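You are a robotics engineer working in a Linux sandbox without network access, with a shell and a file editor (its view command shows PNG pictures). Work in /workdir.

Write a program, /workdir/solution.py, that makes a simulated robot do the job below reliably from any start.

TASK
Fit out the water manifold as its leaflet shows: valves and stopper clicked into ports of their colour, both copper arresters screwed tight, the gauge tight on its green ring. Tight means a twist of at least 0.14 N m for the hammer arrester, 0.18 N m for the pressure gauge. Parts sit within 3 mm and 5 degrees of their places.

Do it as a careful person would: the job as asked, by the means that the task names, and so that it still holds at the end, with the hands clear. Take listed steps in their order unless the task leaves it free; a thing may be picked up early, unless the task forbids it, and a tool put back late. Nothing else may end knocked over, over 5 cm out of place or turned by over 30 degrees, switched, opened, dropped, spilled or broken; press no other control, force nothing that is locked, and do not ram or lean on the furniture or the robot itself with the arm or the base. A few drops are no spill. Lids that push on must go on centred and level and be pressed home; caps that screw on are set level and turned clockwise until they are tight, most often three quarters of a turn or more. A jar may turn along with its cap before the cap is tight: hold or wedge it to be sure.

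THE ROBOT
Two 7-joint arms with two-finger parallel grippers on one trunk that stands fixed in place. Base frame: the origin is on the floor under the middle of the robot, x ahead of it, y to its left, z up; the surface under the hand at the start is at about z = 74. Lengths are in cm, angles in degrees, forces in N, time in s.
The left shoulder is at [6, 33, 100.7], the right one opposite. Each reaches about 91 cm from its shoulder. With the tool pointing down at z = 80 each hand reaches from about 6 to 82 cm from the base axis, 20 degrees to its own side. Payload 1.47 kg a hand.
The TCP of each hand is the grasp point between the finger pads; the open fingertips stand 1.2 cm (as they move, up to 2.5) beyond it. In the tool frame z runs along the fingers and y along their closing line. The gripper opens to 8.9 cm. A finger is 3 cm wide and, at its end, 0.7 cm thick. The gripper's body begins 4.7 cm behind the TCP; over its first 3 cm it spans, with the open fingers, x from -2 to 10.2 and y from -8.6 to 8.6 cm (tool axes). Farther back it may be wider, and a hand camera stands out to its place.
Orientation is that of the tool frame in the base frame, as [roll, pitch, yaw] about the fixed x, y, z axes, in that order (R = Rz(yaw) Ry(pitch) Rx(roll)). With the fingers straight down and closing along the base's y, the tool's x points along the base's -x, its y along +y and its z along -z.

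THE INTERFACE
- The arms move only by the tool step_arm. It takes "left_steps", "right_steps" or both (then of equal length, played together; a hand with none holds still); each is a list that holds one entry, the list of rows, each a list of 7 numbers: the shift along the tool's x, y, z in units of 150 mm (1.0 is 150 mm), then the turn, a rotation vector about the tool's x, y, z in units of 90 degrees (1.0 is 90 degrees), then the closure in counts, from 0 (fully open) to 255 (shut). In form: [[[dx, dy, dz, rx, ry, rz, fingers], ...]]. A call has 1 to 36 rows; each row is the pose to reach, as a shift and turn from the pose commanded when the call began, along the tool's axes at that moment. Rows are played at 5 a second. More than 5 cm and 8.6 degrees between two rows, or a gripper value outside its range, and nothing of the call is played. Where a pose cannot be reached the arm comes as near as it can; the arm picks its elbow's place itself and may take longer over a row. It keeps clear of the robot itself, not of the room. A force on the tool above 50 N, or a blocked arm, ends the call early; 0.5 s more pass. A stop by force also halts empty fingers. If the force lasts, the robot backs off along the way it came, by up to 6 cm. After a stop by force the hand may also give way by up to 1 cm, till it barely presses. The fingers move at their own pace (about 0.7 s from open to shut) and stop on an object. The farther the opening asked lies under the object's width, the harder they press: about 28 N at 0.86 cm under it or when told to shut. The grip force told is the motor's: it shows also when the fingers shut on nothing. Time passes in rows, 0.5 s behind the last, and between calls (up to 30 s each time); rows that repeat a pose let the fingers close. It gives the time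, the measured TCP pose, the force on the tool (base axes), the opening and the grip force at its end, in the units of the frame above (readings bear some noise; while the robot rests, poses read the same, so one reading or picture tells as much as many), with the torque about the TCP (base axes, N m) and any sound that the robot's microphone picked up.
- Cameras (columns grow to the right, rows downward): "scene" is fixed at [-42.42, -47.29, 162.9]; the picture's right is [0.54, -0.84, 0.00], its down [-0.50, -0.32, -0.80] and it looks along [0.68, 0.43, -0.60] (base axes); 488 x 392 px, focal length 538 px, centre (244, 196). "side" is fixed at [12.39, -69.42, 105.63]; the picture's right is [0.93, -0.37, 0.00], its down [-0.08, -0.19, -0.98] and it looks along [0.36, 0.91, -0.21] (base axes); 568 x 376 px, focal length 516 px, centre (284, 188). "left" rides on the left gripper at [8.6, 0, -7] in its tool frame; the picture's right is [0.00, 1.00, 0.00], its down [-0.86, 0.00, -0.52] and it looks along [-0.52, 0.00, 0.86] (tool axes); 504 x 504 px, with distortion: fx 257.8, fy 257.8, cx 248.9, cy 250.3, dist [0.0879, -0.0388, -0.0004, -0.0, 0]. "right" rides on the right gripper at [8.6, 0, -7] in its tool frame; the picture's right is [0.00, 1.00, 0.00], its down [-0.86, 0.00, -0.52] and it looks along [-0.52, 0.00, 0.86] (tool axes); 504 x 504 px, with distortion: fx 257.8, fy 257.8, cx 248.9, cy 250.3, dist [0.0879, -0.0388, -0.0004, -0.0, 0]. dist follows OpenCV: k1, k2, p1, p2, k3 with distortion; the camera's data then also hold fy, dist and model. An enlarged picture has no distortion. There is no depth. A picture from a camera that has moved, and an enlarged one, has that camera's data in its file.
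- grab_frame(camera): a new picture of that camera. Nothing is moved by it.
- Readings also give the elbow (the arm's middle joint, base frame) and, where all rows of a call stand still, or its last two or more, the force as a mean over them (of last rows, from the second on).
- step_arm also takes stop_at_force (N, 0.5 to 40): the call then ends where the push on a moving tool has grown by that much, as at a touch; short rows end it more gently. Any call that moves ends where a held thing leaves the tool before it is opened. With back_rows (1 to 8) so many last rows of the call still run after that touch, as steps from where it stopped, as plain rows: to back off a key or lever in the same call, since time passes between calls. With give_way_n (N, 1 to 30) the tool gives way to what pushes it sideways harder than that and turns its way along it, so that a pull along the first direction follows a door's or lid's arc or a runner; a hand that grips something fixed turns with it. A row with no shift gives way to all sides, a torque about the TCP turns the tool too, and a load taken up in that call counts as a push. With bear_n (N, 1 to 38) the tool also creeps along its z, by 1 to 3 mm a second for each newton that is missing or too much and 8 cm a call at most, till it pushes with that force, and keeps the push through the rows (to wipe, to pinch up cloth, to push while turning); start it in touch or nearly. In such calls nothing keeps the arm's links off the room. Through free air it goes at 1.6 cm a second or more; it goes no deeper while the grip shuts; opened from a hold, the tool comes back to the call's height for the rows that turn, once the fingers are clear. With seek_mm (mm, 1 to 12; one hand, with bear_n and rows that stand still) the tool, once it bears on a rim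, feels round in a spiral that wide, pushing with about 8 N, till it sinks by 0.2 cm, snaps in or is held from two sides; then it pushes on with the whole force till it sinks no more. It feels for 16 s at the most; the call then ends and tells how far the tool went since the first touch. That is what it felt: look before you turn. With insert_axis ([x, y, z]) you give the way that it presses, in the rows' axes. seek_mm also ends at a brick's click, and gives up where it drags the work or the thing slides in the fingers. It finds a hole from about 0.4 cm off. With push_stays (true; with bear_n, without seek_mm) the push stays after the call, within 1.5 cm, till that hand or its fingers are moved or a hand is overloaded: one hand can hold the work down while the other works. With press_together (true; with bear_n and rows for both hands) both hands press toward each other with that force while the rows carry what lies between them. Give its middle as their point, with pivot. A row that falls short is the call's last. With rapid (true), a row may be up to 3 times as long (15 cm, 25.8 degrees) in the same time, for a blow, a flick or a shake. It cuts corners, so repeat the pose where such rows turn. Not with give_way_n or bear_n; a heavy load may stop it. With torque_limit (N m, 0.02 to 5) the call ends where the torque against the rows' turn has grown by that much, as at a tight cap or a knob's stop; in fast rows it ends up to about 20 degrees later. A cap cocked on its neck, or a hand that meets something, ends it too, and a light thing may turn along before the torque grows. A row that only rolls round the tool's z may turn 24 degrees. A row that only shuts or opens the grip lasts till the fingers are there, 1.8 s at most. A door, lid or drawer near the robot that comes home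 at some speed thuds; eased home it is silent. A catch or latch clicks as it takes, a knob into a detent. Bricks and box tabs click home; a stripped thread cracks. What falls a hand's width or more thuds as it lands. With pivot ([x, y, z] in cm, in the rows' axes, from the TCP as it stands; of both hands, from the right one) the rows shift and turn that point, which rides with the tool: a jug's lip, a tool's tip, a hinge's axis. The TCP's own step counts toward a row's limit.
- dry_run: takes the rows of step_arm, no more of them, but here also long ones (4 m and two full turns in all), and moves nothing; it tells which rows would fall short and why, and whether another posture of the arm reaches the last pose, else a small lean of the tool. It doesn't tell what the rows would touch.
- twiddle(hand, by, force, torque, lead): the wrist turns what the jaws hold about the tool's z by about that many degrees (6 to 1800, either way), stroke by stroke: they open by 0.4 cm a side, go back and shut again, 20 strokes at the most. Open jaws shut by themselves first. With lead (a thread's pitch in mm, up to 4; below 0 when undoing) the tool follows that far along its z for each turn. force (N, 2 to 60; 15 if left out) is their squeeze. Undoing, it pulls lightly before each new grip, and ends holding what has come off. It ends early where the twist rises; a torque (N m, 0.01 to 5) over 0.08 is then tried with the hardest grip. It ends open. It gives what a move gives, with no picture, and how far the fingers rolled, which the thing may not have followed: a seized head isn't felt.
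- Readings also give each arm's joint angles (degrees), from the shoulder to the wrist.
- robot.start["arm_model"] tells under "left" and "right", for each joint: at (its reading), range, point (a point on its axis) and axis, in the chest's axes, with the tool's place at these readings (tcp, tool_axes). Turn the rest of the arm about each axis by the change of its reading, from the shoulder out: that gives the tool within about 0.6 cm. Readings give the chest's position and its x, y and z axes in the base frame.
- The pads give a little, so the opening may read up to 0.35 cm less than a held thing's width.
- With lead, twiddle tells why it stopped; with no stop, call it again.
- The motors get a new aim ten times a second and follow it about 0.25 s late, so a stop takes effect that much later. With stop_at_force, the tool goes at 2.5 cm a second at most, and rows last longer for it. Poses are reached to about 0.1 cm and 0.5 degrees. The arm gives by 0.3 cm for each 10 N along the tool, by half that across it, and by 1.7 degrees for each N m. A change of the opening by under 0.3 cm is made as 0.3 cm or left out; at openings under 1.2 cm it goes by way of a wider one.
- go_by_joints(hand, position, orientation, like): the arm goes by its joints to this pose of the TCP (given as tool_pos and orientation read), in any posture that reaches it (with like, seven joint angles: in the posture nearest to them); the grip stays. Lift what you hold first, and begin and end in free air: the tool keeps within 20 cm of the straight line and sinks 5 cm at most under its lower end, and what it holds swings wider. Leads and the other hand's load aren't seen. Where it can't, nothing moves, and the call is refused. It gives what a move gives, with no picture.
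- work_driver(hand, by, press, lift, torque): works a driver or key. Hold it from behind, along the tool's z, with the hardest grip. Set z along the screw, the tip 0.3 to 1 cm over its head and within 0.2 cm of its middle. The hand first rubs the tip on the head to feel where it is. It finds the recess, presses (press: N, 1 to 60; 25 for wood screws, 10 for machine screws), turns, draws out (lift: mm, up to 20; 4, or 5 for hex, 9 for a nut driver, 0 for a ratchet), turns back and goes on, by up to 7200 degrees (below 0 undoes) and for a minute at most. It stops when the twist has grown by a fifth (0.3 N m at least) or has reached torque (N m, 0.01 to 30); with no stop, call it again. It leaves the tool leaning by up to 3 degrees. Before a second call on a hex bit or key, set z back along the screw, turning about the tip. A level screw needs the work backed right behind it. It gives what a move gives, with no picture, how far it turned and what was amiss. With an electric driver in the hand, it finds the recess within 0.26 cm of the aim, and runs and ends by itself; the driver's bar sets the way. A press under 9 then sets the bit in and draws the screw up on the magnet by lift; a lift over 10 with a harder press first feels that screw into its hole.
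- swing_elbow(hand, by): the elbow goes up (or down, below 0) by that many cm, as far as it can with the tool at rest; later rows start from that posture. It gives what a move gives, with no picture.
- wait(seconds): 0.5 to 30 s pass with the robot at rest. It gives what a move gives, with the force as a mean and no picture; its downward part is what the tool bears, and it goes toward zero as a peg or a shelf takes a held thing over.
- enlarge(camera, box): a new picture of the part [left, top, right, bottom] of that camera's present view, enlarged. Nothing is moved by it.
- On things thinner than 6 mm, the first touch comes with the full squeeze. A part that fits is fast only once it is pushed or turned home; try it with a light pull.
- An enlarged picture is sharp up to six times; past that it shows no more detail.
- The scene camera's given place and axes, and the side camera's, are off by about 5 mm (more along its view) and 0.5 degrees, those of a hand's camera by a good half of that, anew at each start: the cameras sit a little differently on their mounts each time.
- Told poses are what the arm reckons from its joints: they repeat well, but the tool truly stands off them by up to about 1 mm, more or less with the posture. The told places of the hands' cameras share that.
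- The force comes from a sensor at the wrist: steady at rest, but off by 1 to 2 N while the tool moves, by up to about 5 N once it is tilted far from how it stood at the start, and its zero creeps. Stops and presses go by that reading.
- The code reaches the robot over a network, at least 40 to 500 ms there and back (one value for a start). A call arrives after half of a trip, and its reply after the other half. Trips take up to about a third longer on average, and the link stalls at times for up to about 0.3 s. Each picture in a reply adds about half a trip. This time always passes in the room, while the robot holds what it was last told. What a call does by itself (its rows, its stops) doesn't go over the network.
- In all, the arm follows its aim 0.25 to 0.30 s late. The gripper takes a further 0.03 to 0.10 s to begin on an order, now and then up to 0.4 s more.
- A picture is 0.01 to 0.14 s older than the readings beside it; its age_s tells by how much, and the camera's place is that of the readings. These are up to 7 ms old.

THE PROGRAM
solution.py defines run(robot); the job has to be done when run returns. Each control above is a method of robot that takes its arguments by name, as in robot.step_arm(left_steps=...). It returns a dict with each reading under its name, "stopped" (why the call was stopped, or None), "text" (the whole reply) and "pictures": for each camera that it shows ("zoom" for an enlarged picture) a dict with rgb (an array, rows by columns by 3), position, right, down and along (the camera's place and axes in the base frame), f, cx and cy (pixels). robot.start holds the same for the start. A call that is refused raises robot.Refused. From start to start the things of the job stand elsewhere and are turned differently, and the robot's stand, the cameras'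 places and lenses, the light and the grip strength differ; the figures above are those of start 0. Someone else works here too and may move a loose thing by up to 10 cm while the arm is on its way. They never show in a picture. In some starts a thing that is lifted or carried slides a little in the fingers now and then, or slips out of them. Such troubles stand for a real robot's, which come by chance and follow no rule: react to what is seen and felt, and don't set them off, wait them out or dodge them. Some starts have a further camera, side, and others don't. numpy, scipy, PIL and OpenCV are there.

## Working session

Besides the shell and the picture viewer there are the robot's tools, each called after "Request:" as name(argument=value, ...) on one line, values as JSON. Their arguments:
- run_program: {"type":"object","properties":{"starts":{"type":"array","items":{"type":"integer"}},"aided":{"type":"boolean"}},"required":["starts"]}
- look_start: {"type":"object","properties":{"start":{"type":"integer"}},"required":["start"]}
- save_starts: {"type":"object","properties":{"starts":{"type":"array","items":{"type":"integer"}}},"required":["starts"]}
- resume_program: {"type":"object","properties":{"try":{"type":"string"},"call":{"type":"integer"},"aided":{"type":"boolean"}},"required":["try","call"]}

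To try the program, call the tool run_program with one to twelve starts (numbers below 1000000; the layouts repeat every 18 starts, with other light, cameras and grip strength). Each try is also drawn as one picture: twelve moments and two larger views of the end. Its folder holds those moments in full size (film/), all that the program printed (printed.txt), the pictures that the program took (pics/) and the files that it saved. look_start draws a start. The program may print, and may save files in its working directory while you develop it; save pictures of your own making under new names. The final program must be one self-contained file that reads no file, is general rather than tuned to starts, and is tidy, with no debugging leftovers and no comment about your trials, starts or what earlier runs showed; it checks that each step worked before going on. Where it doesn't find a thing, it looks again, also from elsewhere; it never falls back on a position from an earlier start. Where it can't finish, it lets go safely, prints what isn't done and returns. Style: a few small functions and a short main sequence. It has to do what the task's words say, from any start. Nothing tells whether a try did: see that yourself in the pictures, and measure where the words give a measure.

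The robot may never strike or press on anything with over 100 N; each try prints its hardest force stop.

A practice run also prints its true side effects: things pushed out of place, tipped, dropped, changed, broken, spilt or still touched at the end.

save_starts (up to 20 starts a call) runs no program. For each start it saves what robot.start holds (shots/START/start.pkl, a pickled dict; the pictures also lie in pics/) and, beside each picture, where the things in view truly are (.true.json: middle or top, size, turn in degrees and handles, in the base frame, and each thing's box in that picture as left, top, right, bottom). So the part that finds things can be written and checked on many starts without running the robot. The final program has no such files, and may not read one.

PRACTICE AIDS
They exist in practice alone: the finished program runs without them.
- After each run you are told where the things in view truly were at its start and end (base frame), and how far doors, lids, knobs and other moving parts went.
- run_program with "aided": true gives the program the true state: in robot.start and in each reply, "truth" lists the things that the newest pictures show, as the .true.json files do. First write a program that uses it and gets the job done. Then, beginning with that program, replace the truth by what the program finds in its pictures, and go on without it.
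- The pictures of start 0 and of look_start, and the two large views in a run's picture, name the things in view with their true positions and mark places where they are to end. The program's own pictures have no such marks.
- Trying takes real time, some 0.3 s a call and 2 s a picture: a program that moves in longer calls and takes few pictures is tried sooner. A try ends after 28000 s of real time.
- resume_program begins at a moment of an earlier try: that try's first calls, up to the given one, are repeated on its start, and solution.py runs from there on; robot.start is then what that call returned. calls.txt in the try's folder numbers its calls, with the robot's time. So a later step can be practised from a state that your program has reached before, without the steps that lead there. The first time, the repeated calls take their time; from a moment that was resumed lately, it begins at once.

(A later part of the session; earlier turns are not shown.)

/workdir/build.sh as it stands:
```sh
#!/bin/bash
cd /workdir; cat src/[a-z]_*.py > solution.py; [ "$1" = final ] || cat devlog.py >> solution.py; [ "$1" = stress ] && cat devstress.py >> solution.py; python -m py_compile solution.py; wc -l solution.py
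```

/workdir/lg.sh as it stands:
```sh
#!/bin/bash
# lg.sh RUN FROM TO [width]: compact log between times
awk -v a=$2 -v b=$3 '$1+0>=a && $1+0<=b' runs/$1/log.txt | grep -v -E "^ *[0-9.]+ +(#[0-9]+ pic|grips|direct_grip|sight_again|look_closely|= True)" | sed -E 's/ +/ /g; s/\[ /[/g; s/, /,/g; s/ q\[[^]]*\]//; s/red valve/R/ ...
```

```bash
cd /workdir; ./lg.sh 027_start49 660 760 200
```

```text
 663.6 #351 step l [-2.06 2.08 8.79] [179.6,50.1,-32.3] w2.64 F[1.1,-1.1,9.1] T0.08 {'bear_n': 8,'seek_mm': 5} 
 665.2 #352 step l [-2.05 2.08 8.78] [179.6,50.2,-32.3] w4.04 F[0.3,0.0,-0.4] T0.04 
 666.9 #353 step l [-2.31 2.16 18.95] [179.5,50.1,-32.4] w4.04 F[0.8,0.1,-0.4] T0.09 
 666.9 fasten <B [-3.4 2.95 7.78] [0. 0. 1.] 1.00 err[0.18 -0.07 -0.58] tilt0/2>
 666.9 press [-3.4 2.95 8.67] 31
 668.4 #354 step l [-2.31 2.17 18.94] [179.5,50.2,-32.3] w0.0 F[0.5,-0.2,-0.5] T0.05 
 670.7 #355 go_b l [-3.4 2.94 16.74] [-179.8,0.0,0.0] w0.0 dq1 
 673.9 #356 step l [-3.35 2.93 11.67] [-179.8,0.0,0.0] w0.0 F[0.6,-0.1,0.3] T0.01 saf3 w STOP 
 674.9 #357 step l [-3.32 2.92 11.66] [-179.8,-0.1,0.0] w0.0 F[0.6,0.0,2.2] T0.02 
 675.8 #358 step l [-3.33 2.9 11.66] [-179.9,-0.2,0.0] w0.0 F[0.5,0.7,5.9] T0.01 
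 676.8 #359 step l [-3.32 2.91 11.66] [-179.9,-0.2,0.0] w0.0 F[-0.3,-0.8,7.8] T0.02 
 677.7 #360 step l [-3.3 2.9 11.65] [-179.9,-0.1,0.0] w0.0 F[-1.9,0.2,12.1] T0.02 
 678.6 #361 step l [-3.32 2.89 11.65] [-179.9,-0.2,0.0] w0.0 F[-1.2,0.1,13.4] T0.01 
 679.6 #362 step l [-3.32 2.88 11.62] [-179.9,-0.2,0.0] w0.0 F[-1.6,0.5,14.7] T0.0 
 680.5 #363 step l [-3.36 2.91 11.57] [-180.0,-0.4,-0.1] w0.0 F[-1.5,0.1,17.8] T0.0 
 681.7 #364 step l [-3.37 2.93 11.15] [179.8,-0.4,-0.1] w0.0 F[1.1,-0.1,12.2] T0.0 snap
 683.0 #365 step l [-3.62 3.08 15.77] [179.9,0.0,0.0] w0.0 F[0.5,0.1,-0.3] T0.01 
 683.0 = 82.68 (0.2s)
 683.0 fit B [-3.4 -2.25 4. ]
 685.6 #366 go_b l [-8.32 24.76 17.21] [180.0,0.1,60.1] w0.0 dq0 
 687.9 #367 step l [-8.44 24.86 17.2 ] [180.0,0.1,60.1] w8.88 F[0.3,-0.2,-0.2] T0.02 
 690.3 #369 go_b l [-14.66 24.92 17.21] [179.9,0.0,119.9] w8.88 dq1 
 690.3 prior score [0.76] [array([0.73]),array([0.79])]
 690.3 prior score [0.79] [array([0.75]),array([0.84])]
 690.3 = <B [-12.99 32.35 1.42] [-1. 0.04 -0.01] 0.79 err[0.1 -0.04 0.03] tilt91/90> (1.6s)
 690.3 = [35]<left c19 [-11.55 32.29 2.59] yaw-92 tilt0 w4.7/6.1> (0.2s)
 690.3 = <left c189 [-13.35 32.37 3.23] yaw178 tilt-35 w2.8/3.2> (0.2s)
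 690.3 pick <left c189 [-13.35 32.37 3.23] yaw178 tilt-35 w2.8/3.2> <B [-12.99 32.35 1.42] [-1. 0.04 -0.01] 0.79 err[0.1 -0.04 0.03] tilt91/90>
 693.8 #371 step l [-14.67 24.91 17.21] [179.9,0.0,120.0] w3.16 F[0.2,-0.1,-0.2] T0.02 
 693.8 REFUSED go_by_joints it found no way there; nothing moved
 695.7 #373 go_b l [-13.19 24.5 15.46] [-178.8,19.6,146.1] w3.16 dq1 
 695.7 REFUSED go_by_joints it found no way there; nothing moved
 697.2 #375 go_b l [-12.53 27.45 14.61] [-178.8,28.0,161.2] w3.16 dq2 
 697.2 REFUSED go_by_joints it found no way there; nothing moved
 698.5 #377 go_b l [-12.69 29.7 14.19] [-179.0,31.7,169.6] w3.16 dq2 
 698.5 REFUSED go_by_joints it found no way there; nothing moved
 700.8 #379 step l [-13.42 32.38 13.73] [-179.8,35.1,177.6] w3.16 F[0.0,0.0,-0.3] T-0.01 saf15 
 700.8 prior score [0.74] [array([0.74])]
 700.8 prior score [0.79] [array([0.79])]
 700.8 fit <B [-12.84 32.3 1.36] [-1. 0.04 0.04] 0.79 err[0.24 -0.09 -0.11] tilt88/90>
 702.2 #381 step l [-13.41 32.37 13.73] [-179.8,35.1,177.6] w3.16 F[0.1,0.0,-0.3] T-0.01 saf6 
 702.2 PRINT B,attempt 1: the fingers met something at the B
 703.9 #382 step l [-13.47 32.35 24.14] [-179.9,35.1,177.6] w3.16 F[0.6,0.1,-0.5] T-0.02 
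 703.9 seated <B [-3.4 -2.25 7.78] [0. 0. 1.] 1.00 err[0.08 -5.17 -0.08] tilt0/0> 0.90
 706.6 #383 go_b l [-8.23 4.13 22.12] [-179.7,0.2,-0.1] w3.16 dq0 
 708.2 #384 step l [-8.24 4.13 22.1 ] [-179.8,0.2,0.1] w8.84 F[0.2,0.0,-0.3] T0.01 
 710.6 #386 go_b l [-10.78 -5.33 22.1 ] [179.9,0.1,-30.0] w8.84 dq2 
 710.6 fit <B [-3.41 2.05 9.66] [-0.03 -0.16 0.99] 0.51 err[0.12 -0.64 1.83] tilt9/0>
 710.6 = False (0.5s)
 713.1 #388 go_b l [-10.77 -0.87 24.11] [179.9,0.0,-30.0] w8.84 dq2 
 714.8 #390 go_b l [-8.24 8.68 24.07] [179.9,0.1,0.2] w8.84 dq1 
 714.8 prior score [0.77] [array([0.81]),array([0.74])]
 714.8 prior score [0.83] [array([0.83]),array([0.84])]
 714.8 prior score [0.46] [array([0.75]),array([0.17])]
 714.8 prior score [0.51] [array([0.78]),array([0.23])]
 718.3 #392 go_b l [-12.59 24.27 17.31] [179.6,0.0,29.9] w8.84 dq0 
 721.4 #394 go_b l [-14.7 24.87 17.31] [179.8,0.0,120.1] w8.84 dq1 
 721.4 prior score [0.78] [array([0.73]),array([0.83])]
 721.4 prior score [0.79] [array([0.75]),array([0.83])]
 721.4 = <B [-12.98 32.38 1.41] [-1. 0.05 -0.01] 0.79 err[0.1 -0.03 0. ] tilt90/90> (1.4s)
 721.4 = [35]<left c20 [-11.54 32.3 2.57] yaw-93 tilt0 w4.7/6.1> (0.2s)
 721.4 = <left c191 [-13.35 32.4 3.22] yaw-3 tilt35 w2.8/3.2> (0.1s)
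 721.4 pick <left c191 [-13.35 32.4 3.22] yaw-3 tilt35 w2.8/3.2> <B [-12.98 32.38 1.41] [-1. 0.05 -0.01] 0.79 err[0.1 -0.03 0. ] tilt90/90>
 724.5 #396 step l [-14.69 24.87 17.31] [179.8,0.0,120.0] w3.16 F[0.1,0.1,-0.2] T0.02 
 724.5 REFUSED go_by_joints it found no way there; nothing moved
 727.6 #398 go_b l [-13.26 24.57 15.49] [160.4,1.2,55.2] w3.16 dq0 
 727.6 REFUSED go_by_joints it found no way there; nothing moved
 729.7 #400 go_b l [-12.59 27.47 14.63] [159.0,-18.5,28.8] w3.16 dq3 
 729.7 REFUSED go_by_joints it found no way there; nothing moved
 731.4 #402 go_b l [-12.8 29.68 14.24] [166.2,-28.6,14.4] w3.16 dq0 
 731.4 REFUSED go_by_joints it found no way there; nothing moved
 733.4 #404 step l [-13.37 32.39 13.71] [179.8,-34.9,-2.7] w3.16 F[0.3,0.2,-0.3] T-0.03 saf15 
 734.4 #405 step l [-13.39 32.38 13.72] [179.8,-34.9,-2.7] w3.16 F[0.2,0.2,-0.2] T-0.03 saf6 
 734.4 PRINT B,attempt 2: the fingers met something at the B
 736.1 #406 step l [-13.39 32.38 24.26] [179.9,-34.9,-2.7] w3.16 F[0.4,0.4,-0.4] T-0.04 
 736.1 seated <B [-3.4 -2.25 7.78] [0. 0. 1.] 1.00 err[0.08 -5.17 -0.08] tilt0/0> 0.90
 738.3 #407 go_b l [-3.43 8.97 18.76] [-179.8,-29.9,-90.1] w3.16 dq0 
 739.7 #408 step l [-3.41 9.08 18.79] [-179.8,-29.9,-90.2] w8.84 F[0.3,0.4,-0.1] T-0.03 
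 742.5 #410 go_b l [3.96 -5.31 22.15] [-180.0,0.1,-149.8] w8.84 dq2 
 742.5 fit <B [-3.41 1.94 9.18] [0.02 -0.43 0.9 ] 0.57 err[0.04 -0.36 1.47] tilt26/0>
 742.5 = False (0.5s)
 745.0 #412 go_b l [3.96 -0.65 23.63] [-180.0,0.1,-149.8] w8.84 dq1 
 746.9 #414 go_b l [-1.55 12.23 21.65] [180.0,-14.8,-150.2] w8.84 dq10 
 746.9 prior score [0.77] [array([0.78]),array([0.76])]
 746.9 prior score [0.84] [array([0.83]),array([0.86])]
 746.9 prior score [0.69] [array([0.71]),array([0.67])]
 746.9 prior score [0.84] [array([0.83]),array([0.85])]
 750.3 #416 go_b l [-6.56 28.99 17.64] [-179.9,14.9,-120.1] w8.84 dq1 
 755.0 #418 go_b l [-8.38 24.77 17.18] [-179.9,-0.1,59.9] w8.84 dq2 
 755.0 prior score [0.79] [array([0.83]),array([0.75])]
 755.0 prior score [0.8] [array([0.84]),array([0.75])]
 755.0 = <B [-12.99 32.35 1.43] [-1. 0.04 -0.01] 0.79 err[0.1 -0.04 0.03] tilt90/90> (1.7s)
 755.0 = [36]<left c19 [-11.55 32.29 2.59] yaw-92 tilt0 w4.7/6.1> (0.2s)
 755.0 = <left c248 [-13.35 32.36 3.24] yaw178 tilt-35 w2.8/3.2> (0.2s)
 755.0 pick <left c248 [-13.35 32.36 3.24] yaw178 tilt-35 w2.8/3.2> <B [-12.99 32.35 1.43] [-1. 0.04 -0.01] 0.79 err[0.1 -0.04 0.03] tilt90/90>
 758.6 #420 step l [-8.38 24.77 17.18] [-179.9,-0.1,59.8] w3.24 F[0.3,0.1,-0.3] T0.01 
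 758.6 REFUSED go_by_joints it found no way there; nothing moved
```

```bash
cd /workdir; ls runs/027_start49; grep -n -E "#(379|381|404|405) " runs/027_start49/log.txt | cut -c1-400; sed -n '378,383p' runs/027_start49/calls.txt | cut -c1-500; cat devlog.py
```

```text
calls.txt
film
film.png
log.txt
pics
printed.txt
solution.py
675: 700.8    #379 step l [-13.42  32.38  13.73] [-179.8, 35.1, 177.6] w3.16 F[0.0, 0.0, -0.3] T-0.01 {'stop_at_force': 15}  
682: 702.2    #381 step l [-13.41  32.37  13.73] [-179.8, 35.1, 177.6] w3.16 F[0.1, 0.0, -0.3] T-0.01 {'stop_at_force': 6}  
723: 733.4    #404 step l [-13.37  32.39  13.71] [179.8, -34.9, -2.7] w3.16 F[0.3, 0.2, -0.3] T-0.03 {'stop_at_force': 15}  
724: 734.4    #405 step l [-13.39  32.38  13.72] [179.8, -34.9, -2.7] w3.16 F[0.2, 0.2, -0.2] T-0.03 {'stop_at_force': 6}  
378 706.6 s go_by_joints
379 708.2 s step_arm
380 708.4 s enlarge
381 710.6 s go_by_joints
382 710.8 s enlarge
383 713.1 s go_by_joints


# ---- dev wrapper
import time as _time, traceback as _tb, functools as _ft, builtins as _bi
np.set_printoptions(precision=2, suppress=True, linewidth=200)
_LOG = open("log.txt", "w"); _S = dict(t=0, truth=[], depth=0, pics=0, bench=None)
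def _log(*a): _bi.print(f"{_S['t']:6.1f}", " " * _S['depth'], *a, file=_LOG, flush=True)
def print(*a): _log("PRINT", *a); _bi.print(int(_S['t']), *[str(x)[:110] for x in a])
def _fmt(v):
    b = _S['bench']
    if isinstance(v, Part): return f"<{v.kind.name} {b.local(v.head) if v.head[2] > 50 else v.head} {v.axis} {v.score:.2f}{_err(v) if v.head[2] > 50 else ''}>"
    if isinstance(v, Way): return f"<{v.arm and v.arm.side} c{v.cost:.0f} {b.local(v.place)} yaw{bearing(v.axes[:,0]):.0f} tilt{np.degrees(np.arcsin(v.axes[2,0])):.0f} w{v.width:.1f}/{v.opening:.1f} q{np.round(v.posture).astype(int).tolist()}>"
    if isinstance(v, Kind): return v.name
    if isinstance(v, Arm): return v.side
    if isinstance(v, tuple): return " ".join(map(_fmt, v))
    if isinstance(v, list): return "" if v and isinstance(v[0], Arm) else f"[{len(v)}]" + (_fmt(v[0]) if v and isinstance(v[0], Way) else "")
    if isinstance(v, np.ndarray) and v.shape == (3,) and v[2] > 50 and b.origin is not None: return str(b.local(v))
    return f"{v:.2f}" if isinstance(v, float) else "" if isinstance(v, (Bench, dict)) else str(v)
def _err(p):
    key = {"red valve": "cartridge", "blue valve": "cartridge"}.get(p.kind.name, p.kind.name)
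    c = [t for t in _S['truth'] if key in t['name']]
    if not c: return ""
    m = p.at(p.kind.length / 2); t = min(c, key=lambda t: np.linalg.norm(m - t['centre']))
    return f" err{m - t['centre']} tilt{np.degrees(np.arccos(p.axis[2])):.0f}/{t['tilt']}"
def _wrap(name):
    f = globals()[name]
    def g(*a, **k):
        if name == "sight_held": _prior = a[0].held.moved(a[0].place, a[0].axes)
        _log(name, _fmt(a)); _S['depth'] += 1; t0 = _time.process_time()
        try: r = f(*a, **k)
        finally: _S['depth'] -= 1
        if name == "sight_held": _log("HELD prior", _fmt(_prior), "seen", _fmt(a[0].held.moved(a[0].place, a[0].axes)))
        elif name == "survey": [_log("  stock", _fmt(p)) for p in _S['bench'].loose]; _log("  block", _S['bench'].block and _fmt(_S['bench'].block[0].top))
        elif name == "measure": _log("= origin", _S['bench'].origin, _S['bench'].yaw, [x.eye_error for x in a[0]])
        elif r is not None: _log("=", _fmt(r), f"({_time.process_time() - t0:.1f}s)")
        return r
    globals()[name] = g
for _n in "measure survey look_closely seated scan fasten press pick lay_down insert screw grips direct_grip strokes sight_again sight_held fit".split(): _wrap(_n)
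_bf = best_fit
_m = match
def match(*a):
    r = _m(*a)
    if len(r) == 1: _log("  prior score", r, [_m(*a[:3], [v], a[4]) for v in a[3]])
    return r
def best_fit(*a):
    r = _bf(*a)
    if len(a[2]) == 1 or a[3].__name__ != "unsupported": _log("  fit", _fmt(r))
    return r
_T0 = Arm.tighten
def _T1(s, *a):
    r = _T0(s, *a); _log("TIGHTEN", round(float(r), 2)); return r
Arm.tighten = _T1
_B0 = Bench.__init__
def _B1(s): _B0(s); _S['bench'] = s
Bench.__init__ = _B1
class _Robot:
    def __init__(s, r): s.r, s.start, s.Refused, s.n = r, r.start, r.Refused, 0
    def __getattr__(s, name):
        def call(**k):
            s.n += 1
            try: r = getattr(s.r, name)(**k)
            except s.Refused as e: _log("REFUSED", name, e); raise
            _S['t'] = r.get('time', _S['t']); b = _S['bench']
            if r.get('truth'): _S['truth'] = r['truth']
            if _S['pics'] > _S.get('cap', 300): raise RuntimeError("picture cap")
            if name == "enlarge": _S['pics'] += 1; _log(f"#{s.n} pic{_S['pics']}", k['camera']); return r
            h = k.get('hand') or ('left' if 'left_steps' in k else 'right'); p = np.array(r[h + '_tool_pos'])
            opts = {a: v for a, v in k.items() if a in ('bear_n', 'stop_at_force', 'torque_limit', 'seek_mm')}
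            extra = f"dq{np.abs(np.array(k['like']) - r[h + '_joint angles']).max():.0f}" if 'like' in k else f"F{r[h + '_force']} T{r[h + '_ft_torque'][2]}"
            _log(f"#{s.n} {name[:4]} {h[0]}", b.local(p) if b.origin is not None else p, r[h + '_orientation'], f"w{r[h + '_width']}", extra, opts or "", (r['stopped'] or "").split("; the comm")[0][-70:], r.get('heard') or "")
            if r['stopped'] and ('block' in r['stopped'] or '50' in r['stopped'] or name != 'step_arm') or 'crack' in str(r.get('heard')): print("!!", s.n, name, r['stopped'], r.get('heard'))
            return r
        return call
_run = run
def run(robot):
    t0 = _time.time()
    try: _run(_Robot(robot))
    except Exception: _log(_tb.format_exc()); _bi.print(_tb.format_exc()[-600:])
    print("END fitted", len(_S['bench'].fitted), "pics", _S['pics'], "cpu", int(_time.process_time()), "real", int(_time.time() - t0), "MB", __import__("resource").getrusage(0).ru_maxrss // 1024)
```

```bash
cd /workdir; grep -E " pick <" runs/027_start49/log.txt | tail -11 | cut -c1-170; grep -c REFUSED runs/027_start*/log.txt; cat mkres.py; sed -n '370,378p' runs/027_start49/calls.txt; ls runs/027_start49/film
```

```text
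 612.1   pick <left c34 [ 1.05 27.3   3.15] yaw135 tilt40 w2.8/4.2 q[2, 19, 0, 110, -26, 83, 148]> <blue valve [ 0.68 27.67  1.37] [ 0.7  -0.71  0.01] 0.77 err[ 0.02 -0.0
 690.3   pick <left c189 [-13.35  32.37   3.23] yaw178 tilt-35 w2.8/3.2 q[-68, -52, 35, 175, 77, 49, 86]> <blue valve [-12.99  32.35   1.42] [-1.    0.04 -0.01] 0.79 err[
 721.4   pick <left c191 [-13.35  32.4    3.22] yaw-3 tilt35 w2.8/3.2 q[-68, -51, 35, 175, 77, 50, -95]> <blue valve [-12.98  32.38   1.41] [-1.    0.05 -0.01] 0.79 err[ 
 755.0   pick <left c248 [-13.35  32.36   3.24] yaw178 tilt-35 w2.8/3.2 q[-67, -52, 35, 175, 77, 49, 86]> <blue valve [-12.99  32.35   1.43] [-1.    0.04 -0.01] 0.79 err[
 779.9   pick <left c248 [-13.34  32.35   3.23] yaw-2 tilt35 w2.8/3.2 q[-67, -52, 35, 175, 77, 49, -94]> <blue valve [-12.98  32.33   1.42] [-1.    0.04 -0.01] 0.79 err[ 
 814.2   pick <left c309 [-13.36  32.37   3.23] yaw178 tilt-35 w2.8/3.2 q[-68, -52, 35, 175, 77, 49, 86]> <blue valve [-12.99  32.35   1.42] [-1.    0.04 -0.01] 0.79 err[
 838.6   pick <left c309 [-13.35  32.34   3.23] yaw-3 tilt35 w2.8/3.2 q[-68, -52, 35, 175, 77, 49, -94]> <blue valve [-12.98  32.33   1.42] [-1.    0.04 -0.02] 0.80 err[ 
 872.4   pick <left c369 [-13.36  32.38   3.23] yaw178 tilt-35 w2.8/3.2 q[-68, -52, 35, 175, 77, 49, 86]> <blue valve [-12.99  32.37   1.42] [-1.    0.04 -0.01] 0.80 err[
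 898.9   pick <left c369 [-13.38  32.37   3.21] yaw-3 tilt35 w2.8/3.2 q[-68, -51, 35, 175, 77, 50, -95]> <blue valve [-13.02  32.35   1.4 ] [-1.    0.04 -0.01] 0.80 err[ 
 931.4   pick <left c429 [-13.35  32.37   3.24] yaw178 tilt-35 w2.8/3.2 q[-68, -52, 35, 175, 77, 49, 86]> <blue valve [-12.99  32.35   1.43] [-1.    0.04 -0.01] 0.79 err[
 957.6   pick <left c429 [-13.37  32.37   3.22] yaw-2 tilt35 w2.8/3.2 q[-68, -52, 35, 175, 77, 49, -94]> <blue valve [-13.    32.35   1.41] [-1.    0.04 -0.01] 0.80 err[ 
runs/027_start48/log.txt:6
runs/027_start49/log.txt:41
runs/027_start50/log.txt:1
runs/027_start51/log.txt:4
runs/027_start53/log.txt:5
runs/027_start54/log.txt:1
runs/027_start55/log.txt:8
runs/027_start57/log.txt:1
runs/027_start63/log.txt:3
runs/027_start70/log.txt:0
"""mkres.py RUNDIR FITTED 'body' -> solution.py for resume_program"""
from rl import *
name,fitted,body=sys.argv[1:4]; r=Run(name); n=name.split('start')[1]; s=pickle.load(open(f'shots/{n}/start.pkl','rb'))
L=lambda v:np.asarray(v).tolist()
lit={k:v for k,v in s.items() if k not in('pictures','text','truth')}; lit=json.loads(json.dumps(lit,default=L))
lens={h:{k:L(v) for k,v in s['pictures'][h].items() if k!='rgb'} for h in('left','right')}
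os.system('./build.sh >/dev/null')
open('solution.py','a').write(f'''

def _run(robot):
    now = robot.start; robot.start = {lit!r}
    robot.start['pictures'] = {{h: dict({{k: np.array(v) if isinstance(v, list) else v for k, v in l.items()}}, rgb=np.zeros((504, 504, 3))) for h, l in {lens!r}.items()}}
    bench = Bench(); arms = [Arm(robot, side, bench) for side in ("left", "right")]; arms[0].other, arms[1].other = arms[::-1]
    bench.columns = [Solid(arm.chain.shoulder + 8 * UP, 0, (0, 0), 7.5) for arm in arms]
    bench.origin, bench.yaw = np.array({L(r.b.origin)}), {float(r.b.yaw)}
    for arm, e, c in zip(arms, {[L(r.err[h]) for h in('left','right')]}, {[L(r.col[h]) for h in('left','right')]}):
        arm.choose_home(); arm.note(now); arm.opening = float(arm.width); arm.eye_error, arm.bench_colour = np.array(e), np.array(c)
    goals = [Part(kind, bench.place(seat) + kind.middle * UP, UP) for kind, seat in LEAFLET]; bench.fitted = goals[:{fitted}]
'''+''.join('    '+l+'\n' for l in body.split('\n')))
os.system('python -m py_compile solution.py')
370 693.8 s step_arm
371 695.7 s go_by_joints
372 697.2 s go_by_joints
373 698.5 s go_by_joints
374 700.8 s step_arm
375 701.0 s enlarge
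376 702.2 s step_arm
377 703.9 s step_arm
378 706.6 s go_by_joints
00_0s.png
01_39s.png
02_75s.png
03_116s.png
04_168s.png
05_238s.png
06_298s.png
07_434s.png
08_600s.png
09_740s.png
10_868s.png
11_976s.png
```

View /workdir/runs/027_start49/film.png

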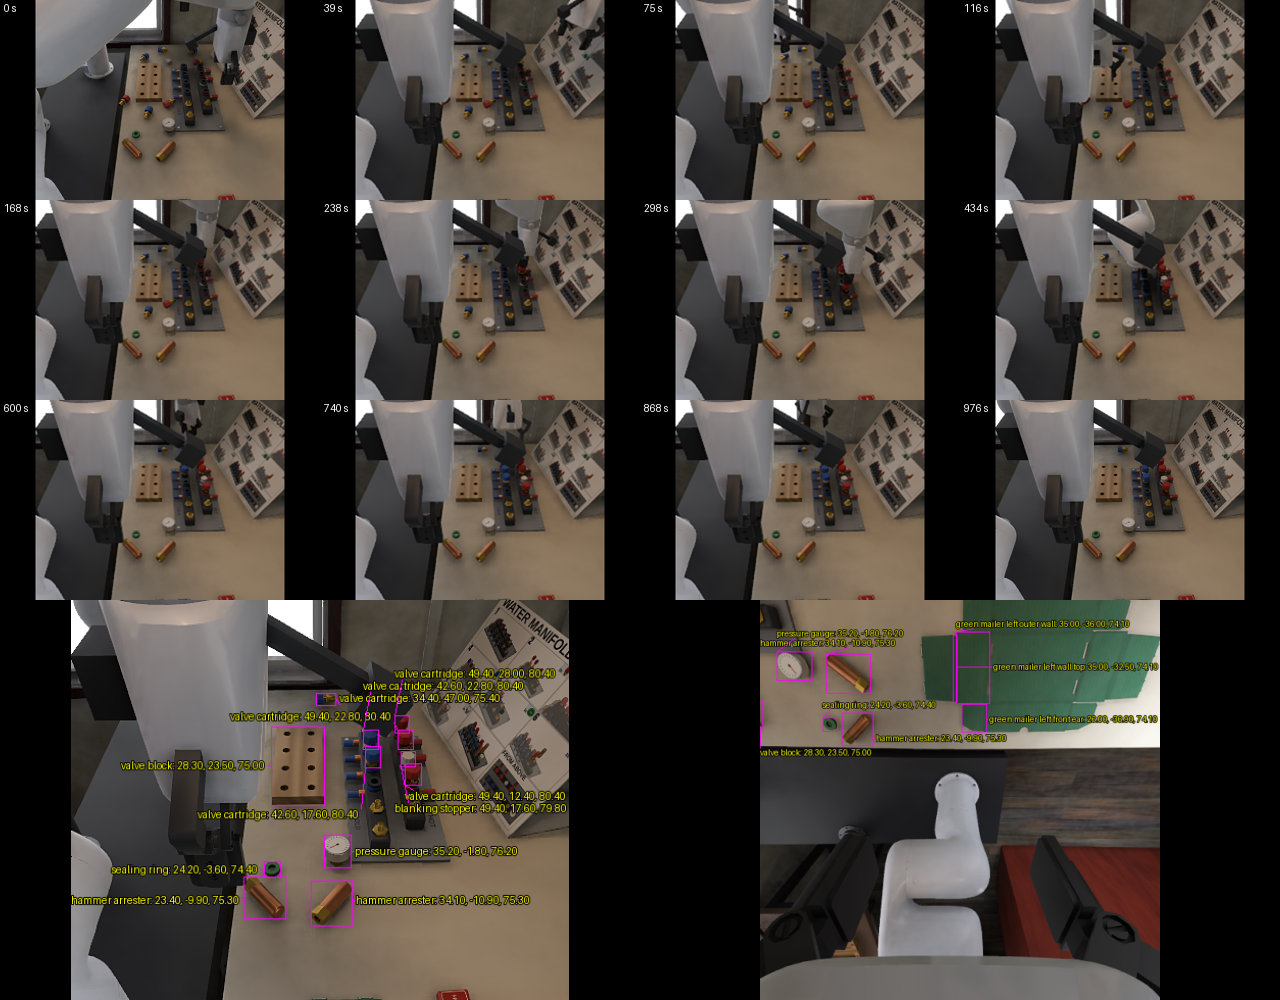

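```bash
cd /workdir; for s in 48 50 51 53 54 55 57 63 70; do echo "== $s"; grep -E " pick <|PRINT|REFUSED" runs/027_start$s/log.txt | grep -B1 -E "PRINT|REFUSED" | grep -v "^--" | sed -E 's/ +/ /g; s/> <.*//; s/REFUSED go_by_joints/REF/' | cut -c1-190; done
```

```text
== 48
 73.4 REF it found no way there; nothing moved
 75.5 REF it found no way there; nothing moved
 77.0 REF it found no way there; nothing moved
 79.0 REF it found no way there; nothing moved
 298.2 pick <left c88 [-17.04 31.23 2.99] yaw11 tilt-15 w2.8/4.2 q[-53, -31, 35, 155, 15, 67, -21]
 323.8 PRINT red valve, attempt 1: the red valve can't be seated from this grip
 564.0 pick <right c70 [ -9.18 -14.22 3.9 ] yaw-38 tilt50 w2.8/3.6 q[65, 7, 0, 132, -53, 68, 136]
 589.9 PRINT !! 319 go_by_joints stopped (left hand): the arm was blocked (forearm on something outside); the commanded pose is now the measured one None
 645.3 pick <right c54 [-24.94 20.55 3.21] yaw118 tilt40 w2.8/4.2 q[71, 27, 0, 105, 60, 32, -95]
 666.3 REF it found no way there; nothing moved
 713.7 pick <right c60 [-23.22 -10.98 3.07] yaw65 tilt35 w2.8/4.2 q[68, -26, 0, 176, 21, -5, -18]
 737.1 PRINT !! 395 go_by_joints stopped (left hand): the arm was blocked (forearm on something outside); the commanded pose is now the measured one None
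 965.6 pick <right c73 [-18.34 -12.03 2.96] yaw15 tilt50 w2.5/3.9 q[94, 10, 0, 153, 93, -49, -22]
 982.0 REF it found no way there; nothing moved
1095.2 pick <right c-0 [ -0.83 -26.15 4.05] yaw0 tilt0 w4.3/5.7 q[23, -2, 0, 134, 0, 48, 23]
1256.3 PRINT END fitted 12 pics 97 cpu 78 real 1758 MB 312
== 50
 132.8 pick <left c7 [ 3.85 25.83 3.04] yaw6 tilt0 w4.7/6.1 q[-10, 2, 0, 130, 0, 47, -4]
 147.0 PRINT red valve, attempt 1: the red valve was not gripped well
 284.1 pick <right c118 [-13.27 27.35 3. ] yaw41 tilt50 w2.8/4.2 q[96, 56, -35, 76, -18, 14, 61]
 290.9 PRINT red valve, attempt 1: no clear way for the arm
 431.9 pick <left c134 [ 9.89 21.59 3.43] yaw157 tilt-5 w3.5/4.3 q[-4, 9, 0, 123, 3, 44, 150]
 456.2 PRINT !! 231 go_by_joints stopped (left hand): the held thing left the tool; the commanded pose is now the measured one None
 456.2 PRINT red valve, attempt 1: the red valve slipped out of the fingers
 617.4 pick <right c141 [-11.92 10.84 3.75] yaw3 tilt50 w2.8/3.6 q[77, 34, 0, 96, -63, 56, 115]
 633.2 PRINT blue valve, attempt 1: the fingers met something at the blue valve
 837.8 pick <left c41 [-1.4 25.61 3.24] yaw29 tilt45 w2.8/4.2 q[17, -4, 0, 165, 65, -34, -24]
 855.3 REF it found no way there; nothing moved
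1351.0 pick <right c-0 [-10.97 -7.94 4.54] yaw-30 tilt0 w4.3/5.7 q[54, 9, 0, 119, 0, 52, 84]
1532.0 PRINT END fitted 12 pics 133 cpu 113 real 2035 MB 324
== 51
 144.3 pick <left c90 [-8.95 22.45 3.67] yaw-7 tilt45 w2.8/4.2 q[-8, 0, 0, 160, -23, -26, 11]
 162.3 REF it found no way there; nothing moved
 217.7 pick <left c82 [-25.85 18.27 3.97] yaw89 tilt-30 w2.8/3.6 q[-10, -24, 0, 157, 35, 58, 57]
 268.5 PRINT !! 148 step_arm stopped in row 1 (left hand): the force on the tool passed its limit at 50 N (the readings are from after the stop); the commanded pose is now the measured one s
 376.9 pick <left c67 [-10.07 27.06 2.88] yaw15 tilt55 w2.4/3.8 q[8, 10, 0, 164, 24, -50, -3]
 397.8 REF it found no way there; nothing moved
 448.7 pick <left c73 [-23.29 -5.87 3.19] yaw-14 tilt50 w2.8/3.6 q[72, 10, 0, 153, 74, -43, -21]
 465.5 REF it found no way there; nothing moved
 468.8 REF it found no way there; nothing moved
 701.6 pick <right c149 [-11.83 6.17 3.83] yaw-19 tilt45 w4.7/5.5 q[61, 36, 0, 89, -54, 59, 111]
 715.7 PRINT blue valve, attempt 1: the fingers met something at the blue valve
 726.6 pick <right c141 [-11.56 6.07 3.66] yaw162 tilt-30 w4.7/5.1 q[56, 35, 0, 87, -36, 55, -85]
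 742.8 PRINT blue valve, attempt 2: the fingers met something at the blue valve
 754.2 pick <right c183 [-11.44 6.01 3.46] yaw163 tilt-30 w4.7/6.1 q[56, 35, 0, 88, -36, 54, -86]
 768.3 PRINT blue valve, attempt 3: the fingers met something at the blue valve
 888.0 pick <left c66 [-17.04 33.44 3.08] yaw-105 tilt-30 w2.7/4.1 q[-4, -10, 0, 149, -46, 41, -73]
 895.6 PRINT ring, attempt 1: the ring is not where it was
1211.9 pick <right c-0 [-21.98 -17.72 4.02] yaw15 tilt0 w4.3/5.7 q[37, -4, 0, 136, 0, 48, 22]
1368.2 PRINT END fitted 12 pics 124 cpu 121 real 1876 MB 358
== 53
 241.2 pick <left c27 [-8.06 21.66 3.43] yaw5 tilt40 w2.8/4.2 q[16, 1, 0, 153, 49, -18, -31]
 258.7 REF it found no way there; nothing moved
 352.2 pick <left c41 [-4.08 26.16 3.08] yaw27 tilt50 w2.8/4.2 q[18, 17, 0, 142, 64, -37, -25]
 428.0 PRINT !! 212 step_arm stopped in row 1 (left hand): the force on the tool passed its limit at 50 N (the readings are from after the stop); the commanded pose is now the measured one s
 435.7 pick <left c86 [-27.21 1.38 2.91] yaw7 tilt55 w2.4/3.8 q[82, 15, 0, 153, 97, -56, -14]
 458.2 REF it found no way there; nothing moved
 511.2 pick <left c89 [-21.56 32.64 3.18] yaw40 tilt45 w2.8/4.2 q[22, -7, 0, 169, 81, -39, -26]
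 530.1 REF it found no way there; nothing moved
 694.8 pick <left c31 [-5.73 26.24 3.11] yaw15 tilt45 w2.8/4.2 q[12, 8, 0, 151, 45, -27, -21]
 713.5 REF it found no way there; nothing moved
 767.7 pick <left c79 [-23.27 26.11 3.07] yaw35 tilt50 w2.8/4.2 q[43, -1, 0, 171, 86, -49, -13]
 788.6 REF it found no way there; nothing moved
1174.2 pick <right c-0 [-22.27 -15.59 4.02] yaw0 tilt0 w4.3/5.7 q[40, -2, 0, 134, 0, 48, 40]
1358.1 PRINT END fitted 12 pics 100 cpu 86 real 1859 MB 355
== 54
 209.4 pick <left c88 [-15.94 31.49 3.23] yaw47 tilt50 w2.8/4.2 q[36, -3, 0, 173, 92, -50, -13]
 223.6 PRINT red valve, attempt 1: the fingers met something at the red valve
 238.1 pick <left c148 [-15.94 31.5 3.23] yaw47 tilt50 w2.8/4.2 q[36, -3, 0, 173, 92, -49, -13]
 252.1 PRINT red valve, attempt 2: the fingers met something at the red valve
 264.3 pick <left c114 [-9.81 5.79 3.35] yaw-114 tilt-5 w2.4/2.8 q[29, -7, 0, 140, -7, 47, -80]
 286.7 PRINT !! 161 go_by_joints stopped (left hand): the held thing left the tool; the commanded pose is now the measured one thud
 286.7 PRINT red valve, attempt 3: the red valve slipped out of the fingers
 300.6 pick <left c29 [ 2.01 -22.68 3.15] yaw-2 tilt40 w2.8/4.2 q[50, 29, 0, 103, -59, 34, 94]
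 317.2 PRINT !! 182 go_by_joints stopped (left hand): the held thing left the tool; the commanded pose is now the measured one thud
 317.2 PRINT red valve, attempt 4: the red valve slipped out of the fingers
 406.3 pick <left c88 [-15.93 31.51 3.22] yaw47 tilt50 w2.8/4.2 q[36, -3, 0, 173, 91, -49, -13]
 420.4 PRINT red valve, attempt 1: the fingers met something at the red valve
 434.2 pick <left c148 [-15.93 31.52 3.22] yaw47 tilt50 w2.8/4.2 q[36, -3, 0, 173, 91, -49, -13]
 447.8 PRINT red valve, attempt 2: the fingers met something at the red valve
 461.4 pick <left c208 [-15.93 31.49 3.24] yaw47 tilt50 w2.8/4.2 q[36, -2, 0, 172, 92, -50, -14]
 472.2 PRINT !! 266 step_arm stopped in row 1 (left hand): the arm was blocked (forearm on something outside); the commanded pose is now the measured one None
 472.2 PRINT red valve, attempt 3: the fingers met something at the red valve
 473.3 PRINT !! 267 step_arm stopped in row 3 (left hand): the arm was blocked (forearm on something outside); the commanded pose is now the measured one None
 658.2 pick <left c20 [-25.63 13.94 3.27] yaw-21 tilt-30 w2.8/4.2 q[24, -16, 0, 149, 2, 78, 2]
 709.8 PRINT !! 410 step_arm stopped in row 1 (left hand): the force on the tool passed its limit at 50 N (the readings are from after the stop); the commanded pose is now the measured one s
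 715.4 pick <left c61 [-25.91 -7.12 3.13] yaw-24 tilt50 w2.8/4.2 q[99, 5, 0, 161, 87, -48, -18]
 732.4 REF it found no way there; nothing moved
 762.5 PRINT blue valve, attempt 1: it is not home
1258.6 pick <left c-0 [-15.79 -8.88 3.95] yaw30 tilt0 w4.3/5.7 q[48, 0, 0, 132, 0, 48, 78]
1407.5 PRINT END fitted 12 pics 150 cpu 136 real 1949 MB 354
== 55
 389.4 pick <left c165 [-11.76 14.26 4.06] yaw-167 tilt-40 w2.8/3.6 q[13, -19, 0, 160, -82, 17, -77]
 412.3 REF it found no way there; nothing moved
 412.3 REF it found no way there; nothing moved
 416.6 REF it found no way there; nothing moved
 651.6 pick <left c31 [-1.8 26.43 3.17] yaw15 tilt45 w2.8/4.2 q[11, 6, 0, 154, 42, -28, -19]
 671.4 REF it found no way there; nothing moved
 717.5 PRINT !! 342 step_arm stopped in row 1 (left hand): the force on the tool passed its limit at 50 N (the readings are from after the stop); the commanded pose is now the measured one s
 728.1 pick <left c16 [-14.45 33.11 3.03] yaw-53 tilt-30 w4.7/6.1 q[-2, 1, 0, 133, -26, 67, -40]
 748.2 PRINT blue valve, attempt 1: the blue valve slipped out of the fingers
1262.6 pick <left c34 [ -8.66 -24.15 3.18] yaw-29 tilt35 w2.5/3.9 q[48, 22, 0, 115, -50, 14, 65]
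1288.7 REF it found no way there; nothing moved
1290.7 REF it found no way there; nothing moved
1292.6 REF it found no way there; nothing moved
1295.2 REF it found no way there; nothing moved
1433.8 pick <left c-0 [-21.82 -20.33 4.07] yaw0 tilt0 w4.3/5.7 q[57, 15, 0, 113, 0, 53, 57]
1611.2 PRINT END fitted 12 pics 124 cpu 93 real 2100 MB 318
== 57
 130.9 pick <left c13 [-14.64 26.7 3.12] yaw-22 tilt-25 w2.8/4.2 q[0, -6, 0, 138, -9, 71, -16]
 187.5 PRINT !! 108 step_arm stopped in row 1 (left hand): the force on the tool passed its limit at 50 N (the readings are from after the stop); the commanded pose is now the measured one s
 591.8 pick <left c9 [-8.59 27.73 2.93] yaw111 tilt15 w4.7/6.1 q[0, -8, 0, 142, -18, 53, 123]
 609.7 PRINT !! 341 go_by_joints stopped (left hand): the held thing left the tool; the commanded pose is now the measured one thud
 609.7 PRINT blue valve, attempt 1: the blue valve slipped out of the fingers
 929.0 pick <right c73 [ -2.27 -21.3 2.86] yaw-5 tilt55 w2.5/3.9 q[54, 20, 0, 144, 71, -48, -19]
 947.4 REF it found no way there; nothing moved
1050.5 pick <right c-0 [-18.66 -23.51 4.03] yaw0 tilt0 w4.3/5.7 q[36, -22, 0, 153, 0, 49, 36]
1218.9 PRINT END fitted 12 pics 105 cpu 80 real 1719 MB 335
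== 63
 232.0 pick <left c62 [-4.65 25.26 3.86] yaw75 tilt40 w2.8/4.2 q[16, -3, 0, 141, -51, 56, 125]
 248.1 REF it found no way there; nothing moved
 601.7 pick <left c134 [-11.34 10.34 3.35] yaw4 tilt55 w2.8/3.2 q[59, 5, 0, 171, 66, -53, -5]
 619.6 REF it found no way there; nothing moved
 887.7 pick <left c39 [-17.45 -7.12 3.07] yaw-57 tilt45 w2.5/3.9 q[32, -5, 0, 168, -38, -30, 15]
 902.4 REF it found no way there; nothing moved
1003.9 pick <left c-0 [-26.57 -15.66 3.93] yaw0 tilt0 w4.3/5.7 q[65, -1, 0, 132, 0, 48, 65]
1153.1 PRINT END fitted 12 pics 99 cpu 78 real 1652 MB 315
== 70
 209.5 pick <left c111 [-25.27 0.04 3.8 ] yaw-103 tilt45 w2.8/3.2 q[12, 8, 0, 130, 55, 59, -128]
 268.8 PRINT !! 161 step_arm stopped in row 1 (left hand): the force on the tool passed its limit at 50 N (the readings are from after the stop); the commanded pose is now the measured one s
 278.2 pick <left c24 [-9.3 29.18 3.26] yaw-14 tilt-35 w2.8/4.2 q[-2, 61, 0, 40, -10, 114, -17]
 365.2 PRINT !! 216 step_arm stopped in row 1 (left hand): the force on the tool passed its limit at 50 N (the readings are from after the stop); the commanded pose is now the measured one s
 472.4 pick <left c153 [-11.97 11.16 3.83] yaw-4 tilt45 w3.4/4.2 q[24, 12, 0, 142, 40, -22, -24]
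 490.6 PRINT blue valve, attempt 1: the blue valve slipped out of the fingers
 774.2 pick <left c37 [-7.02 18.84 3.76] yaw-31 tilt0 w4.7/6.1 q[4, 26, 0, 97, 0, 57, -27]
 788.8 PRINT blue valve, attempt 1: the blue valve slipped out of the fingers
 802.9 pick <left c104 [-5.65 20.72 2.9 ] yaw0 tilt45 w2.8/3.2 q[6, 19, 0, 134, 12, -19, -8]
 820.6 PRINT blue valve, attempt 2: no place to put the blue valve down
 820.6 PRINT blue valve, attempt 3: no place to put the blue valve down
 820.6 PRINT blue valve, attempt 4: no place to put the blue valve down
 820.6 PRINT blue valve, attempt 5: no place to put the blue valve down
 820.6 PRINT blue valve, attempt 6: no place to put the blue valve down
 820.6 PRINT blue valve, attempt 7: no place to put the blue valve down
 820.6 PRINT blue valve, attempt 8: no place to put the blue valve down
 820.6 PRINT blue valve, attempt 9: no place to put the blue valve down
 820.6 PRINT blue valve, attempt 10: no place to put the blue valve down
 820.6 PRINT Stopped: the blue valve could not be fitted. Not fitted: blue valve, ring, arrester, arrester, gauge
 820.6 PRINT END fitted 7 pics 96 cpu 83 real 1221 MB 324
```

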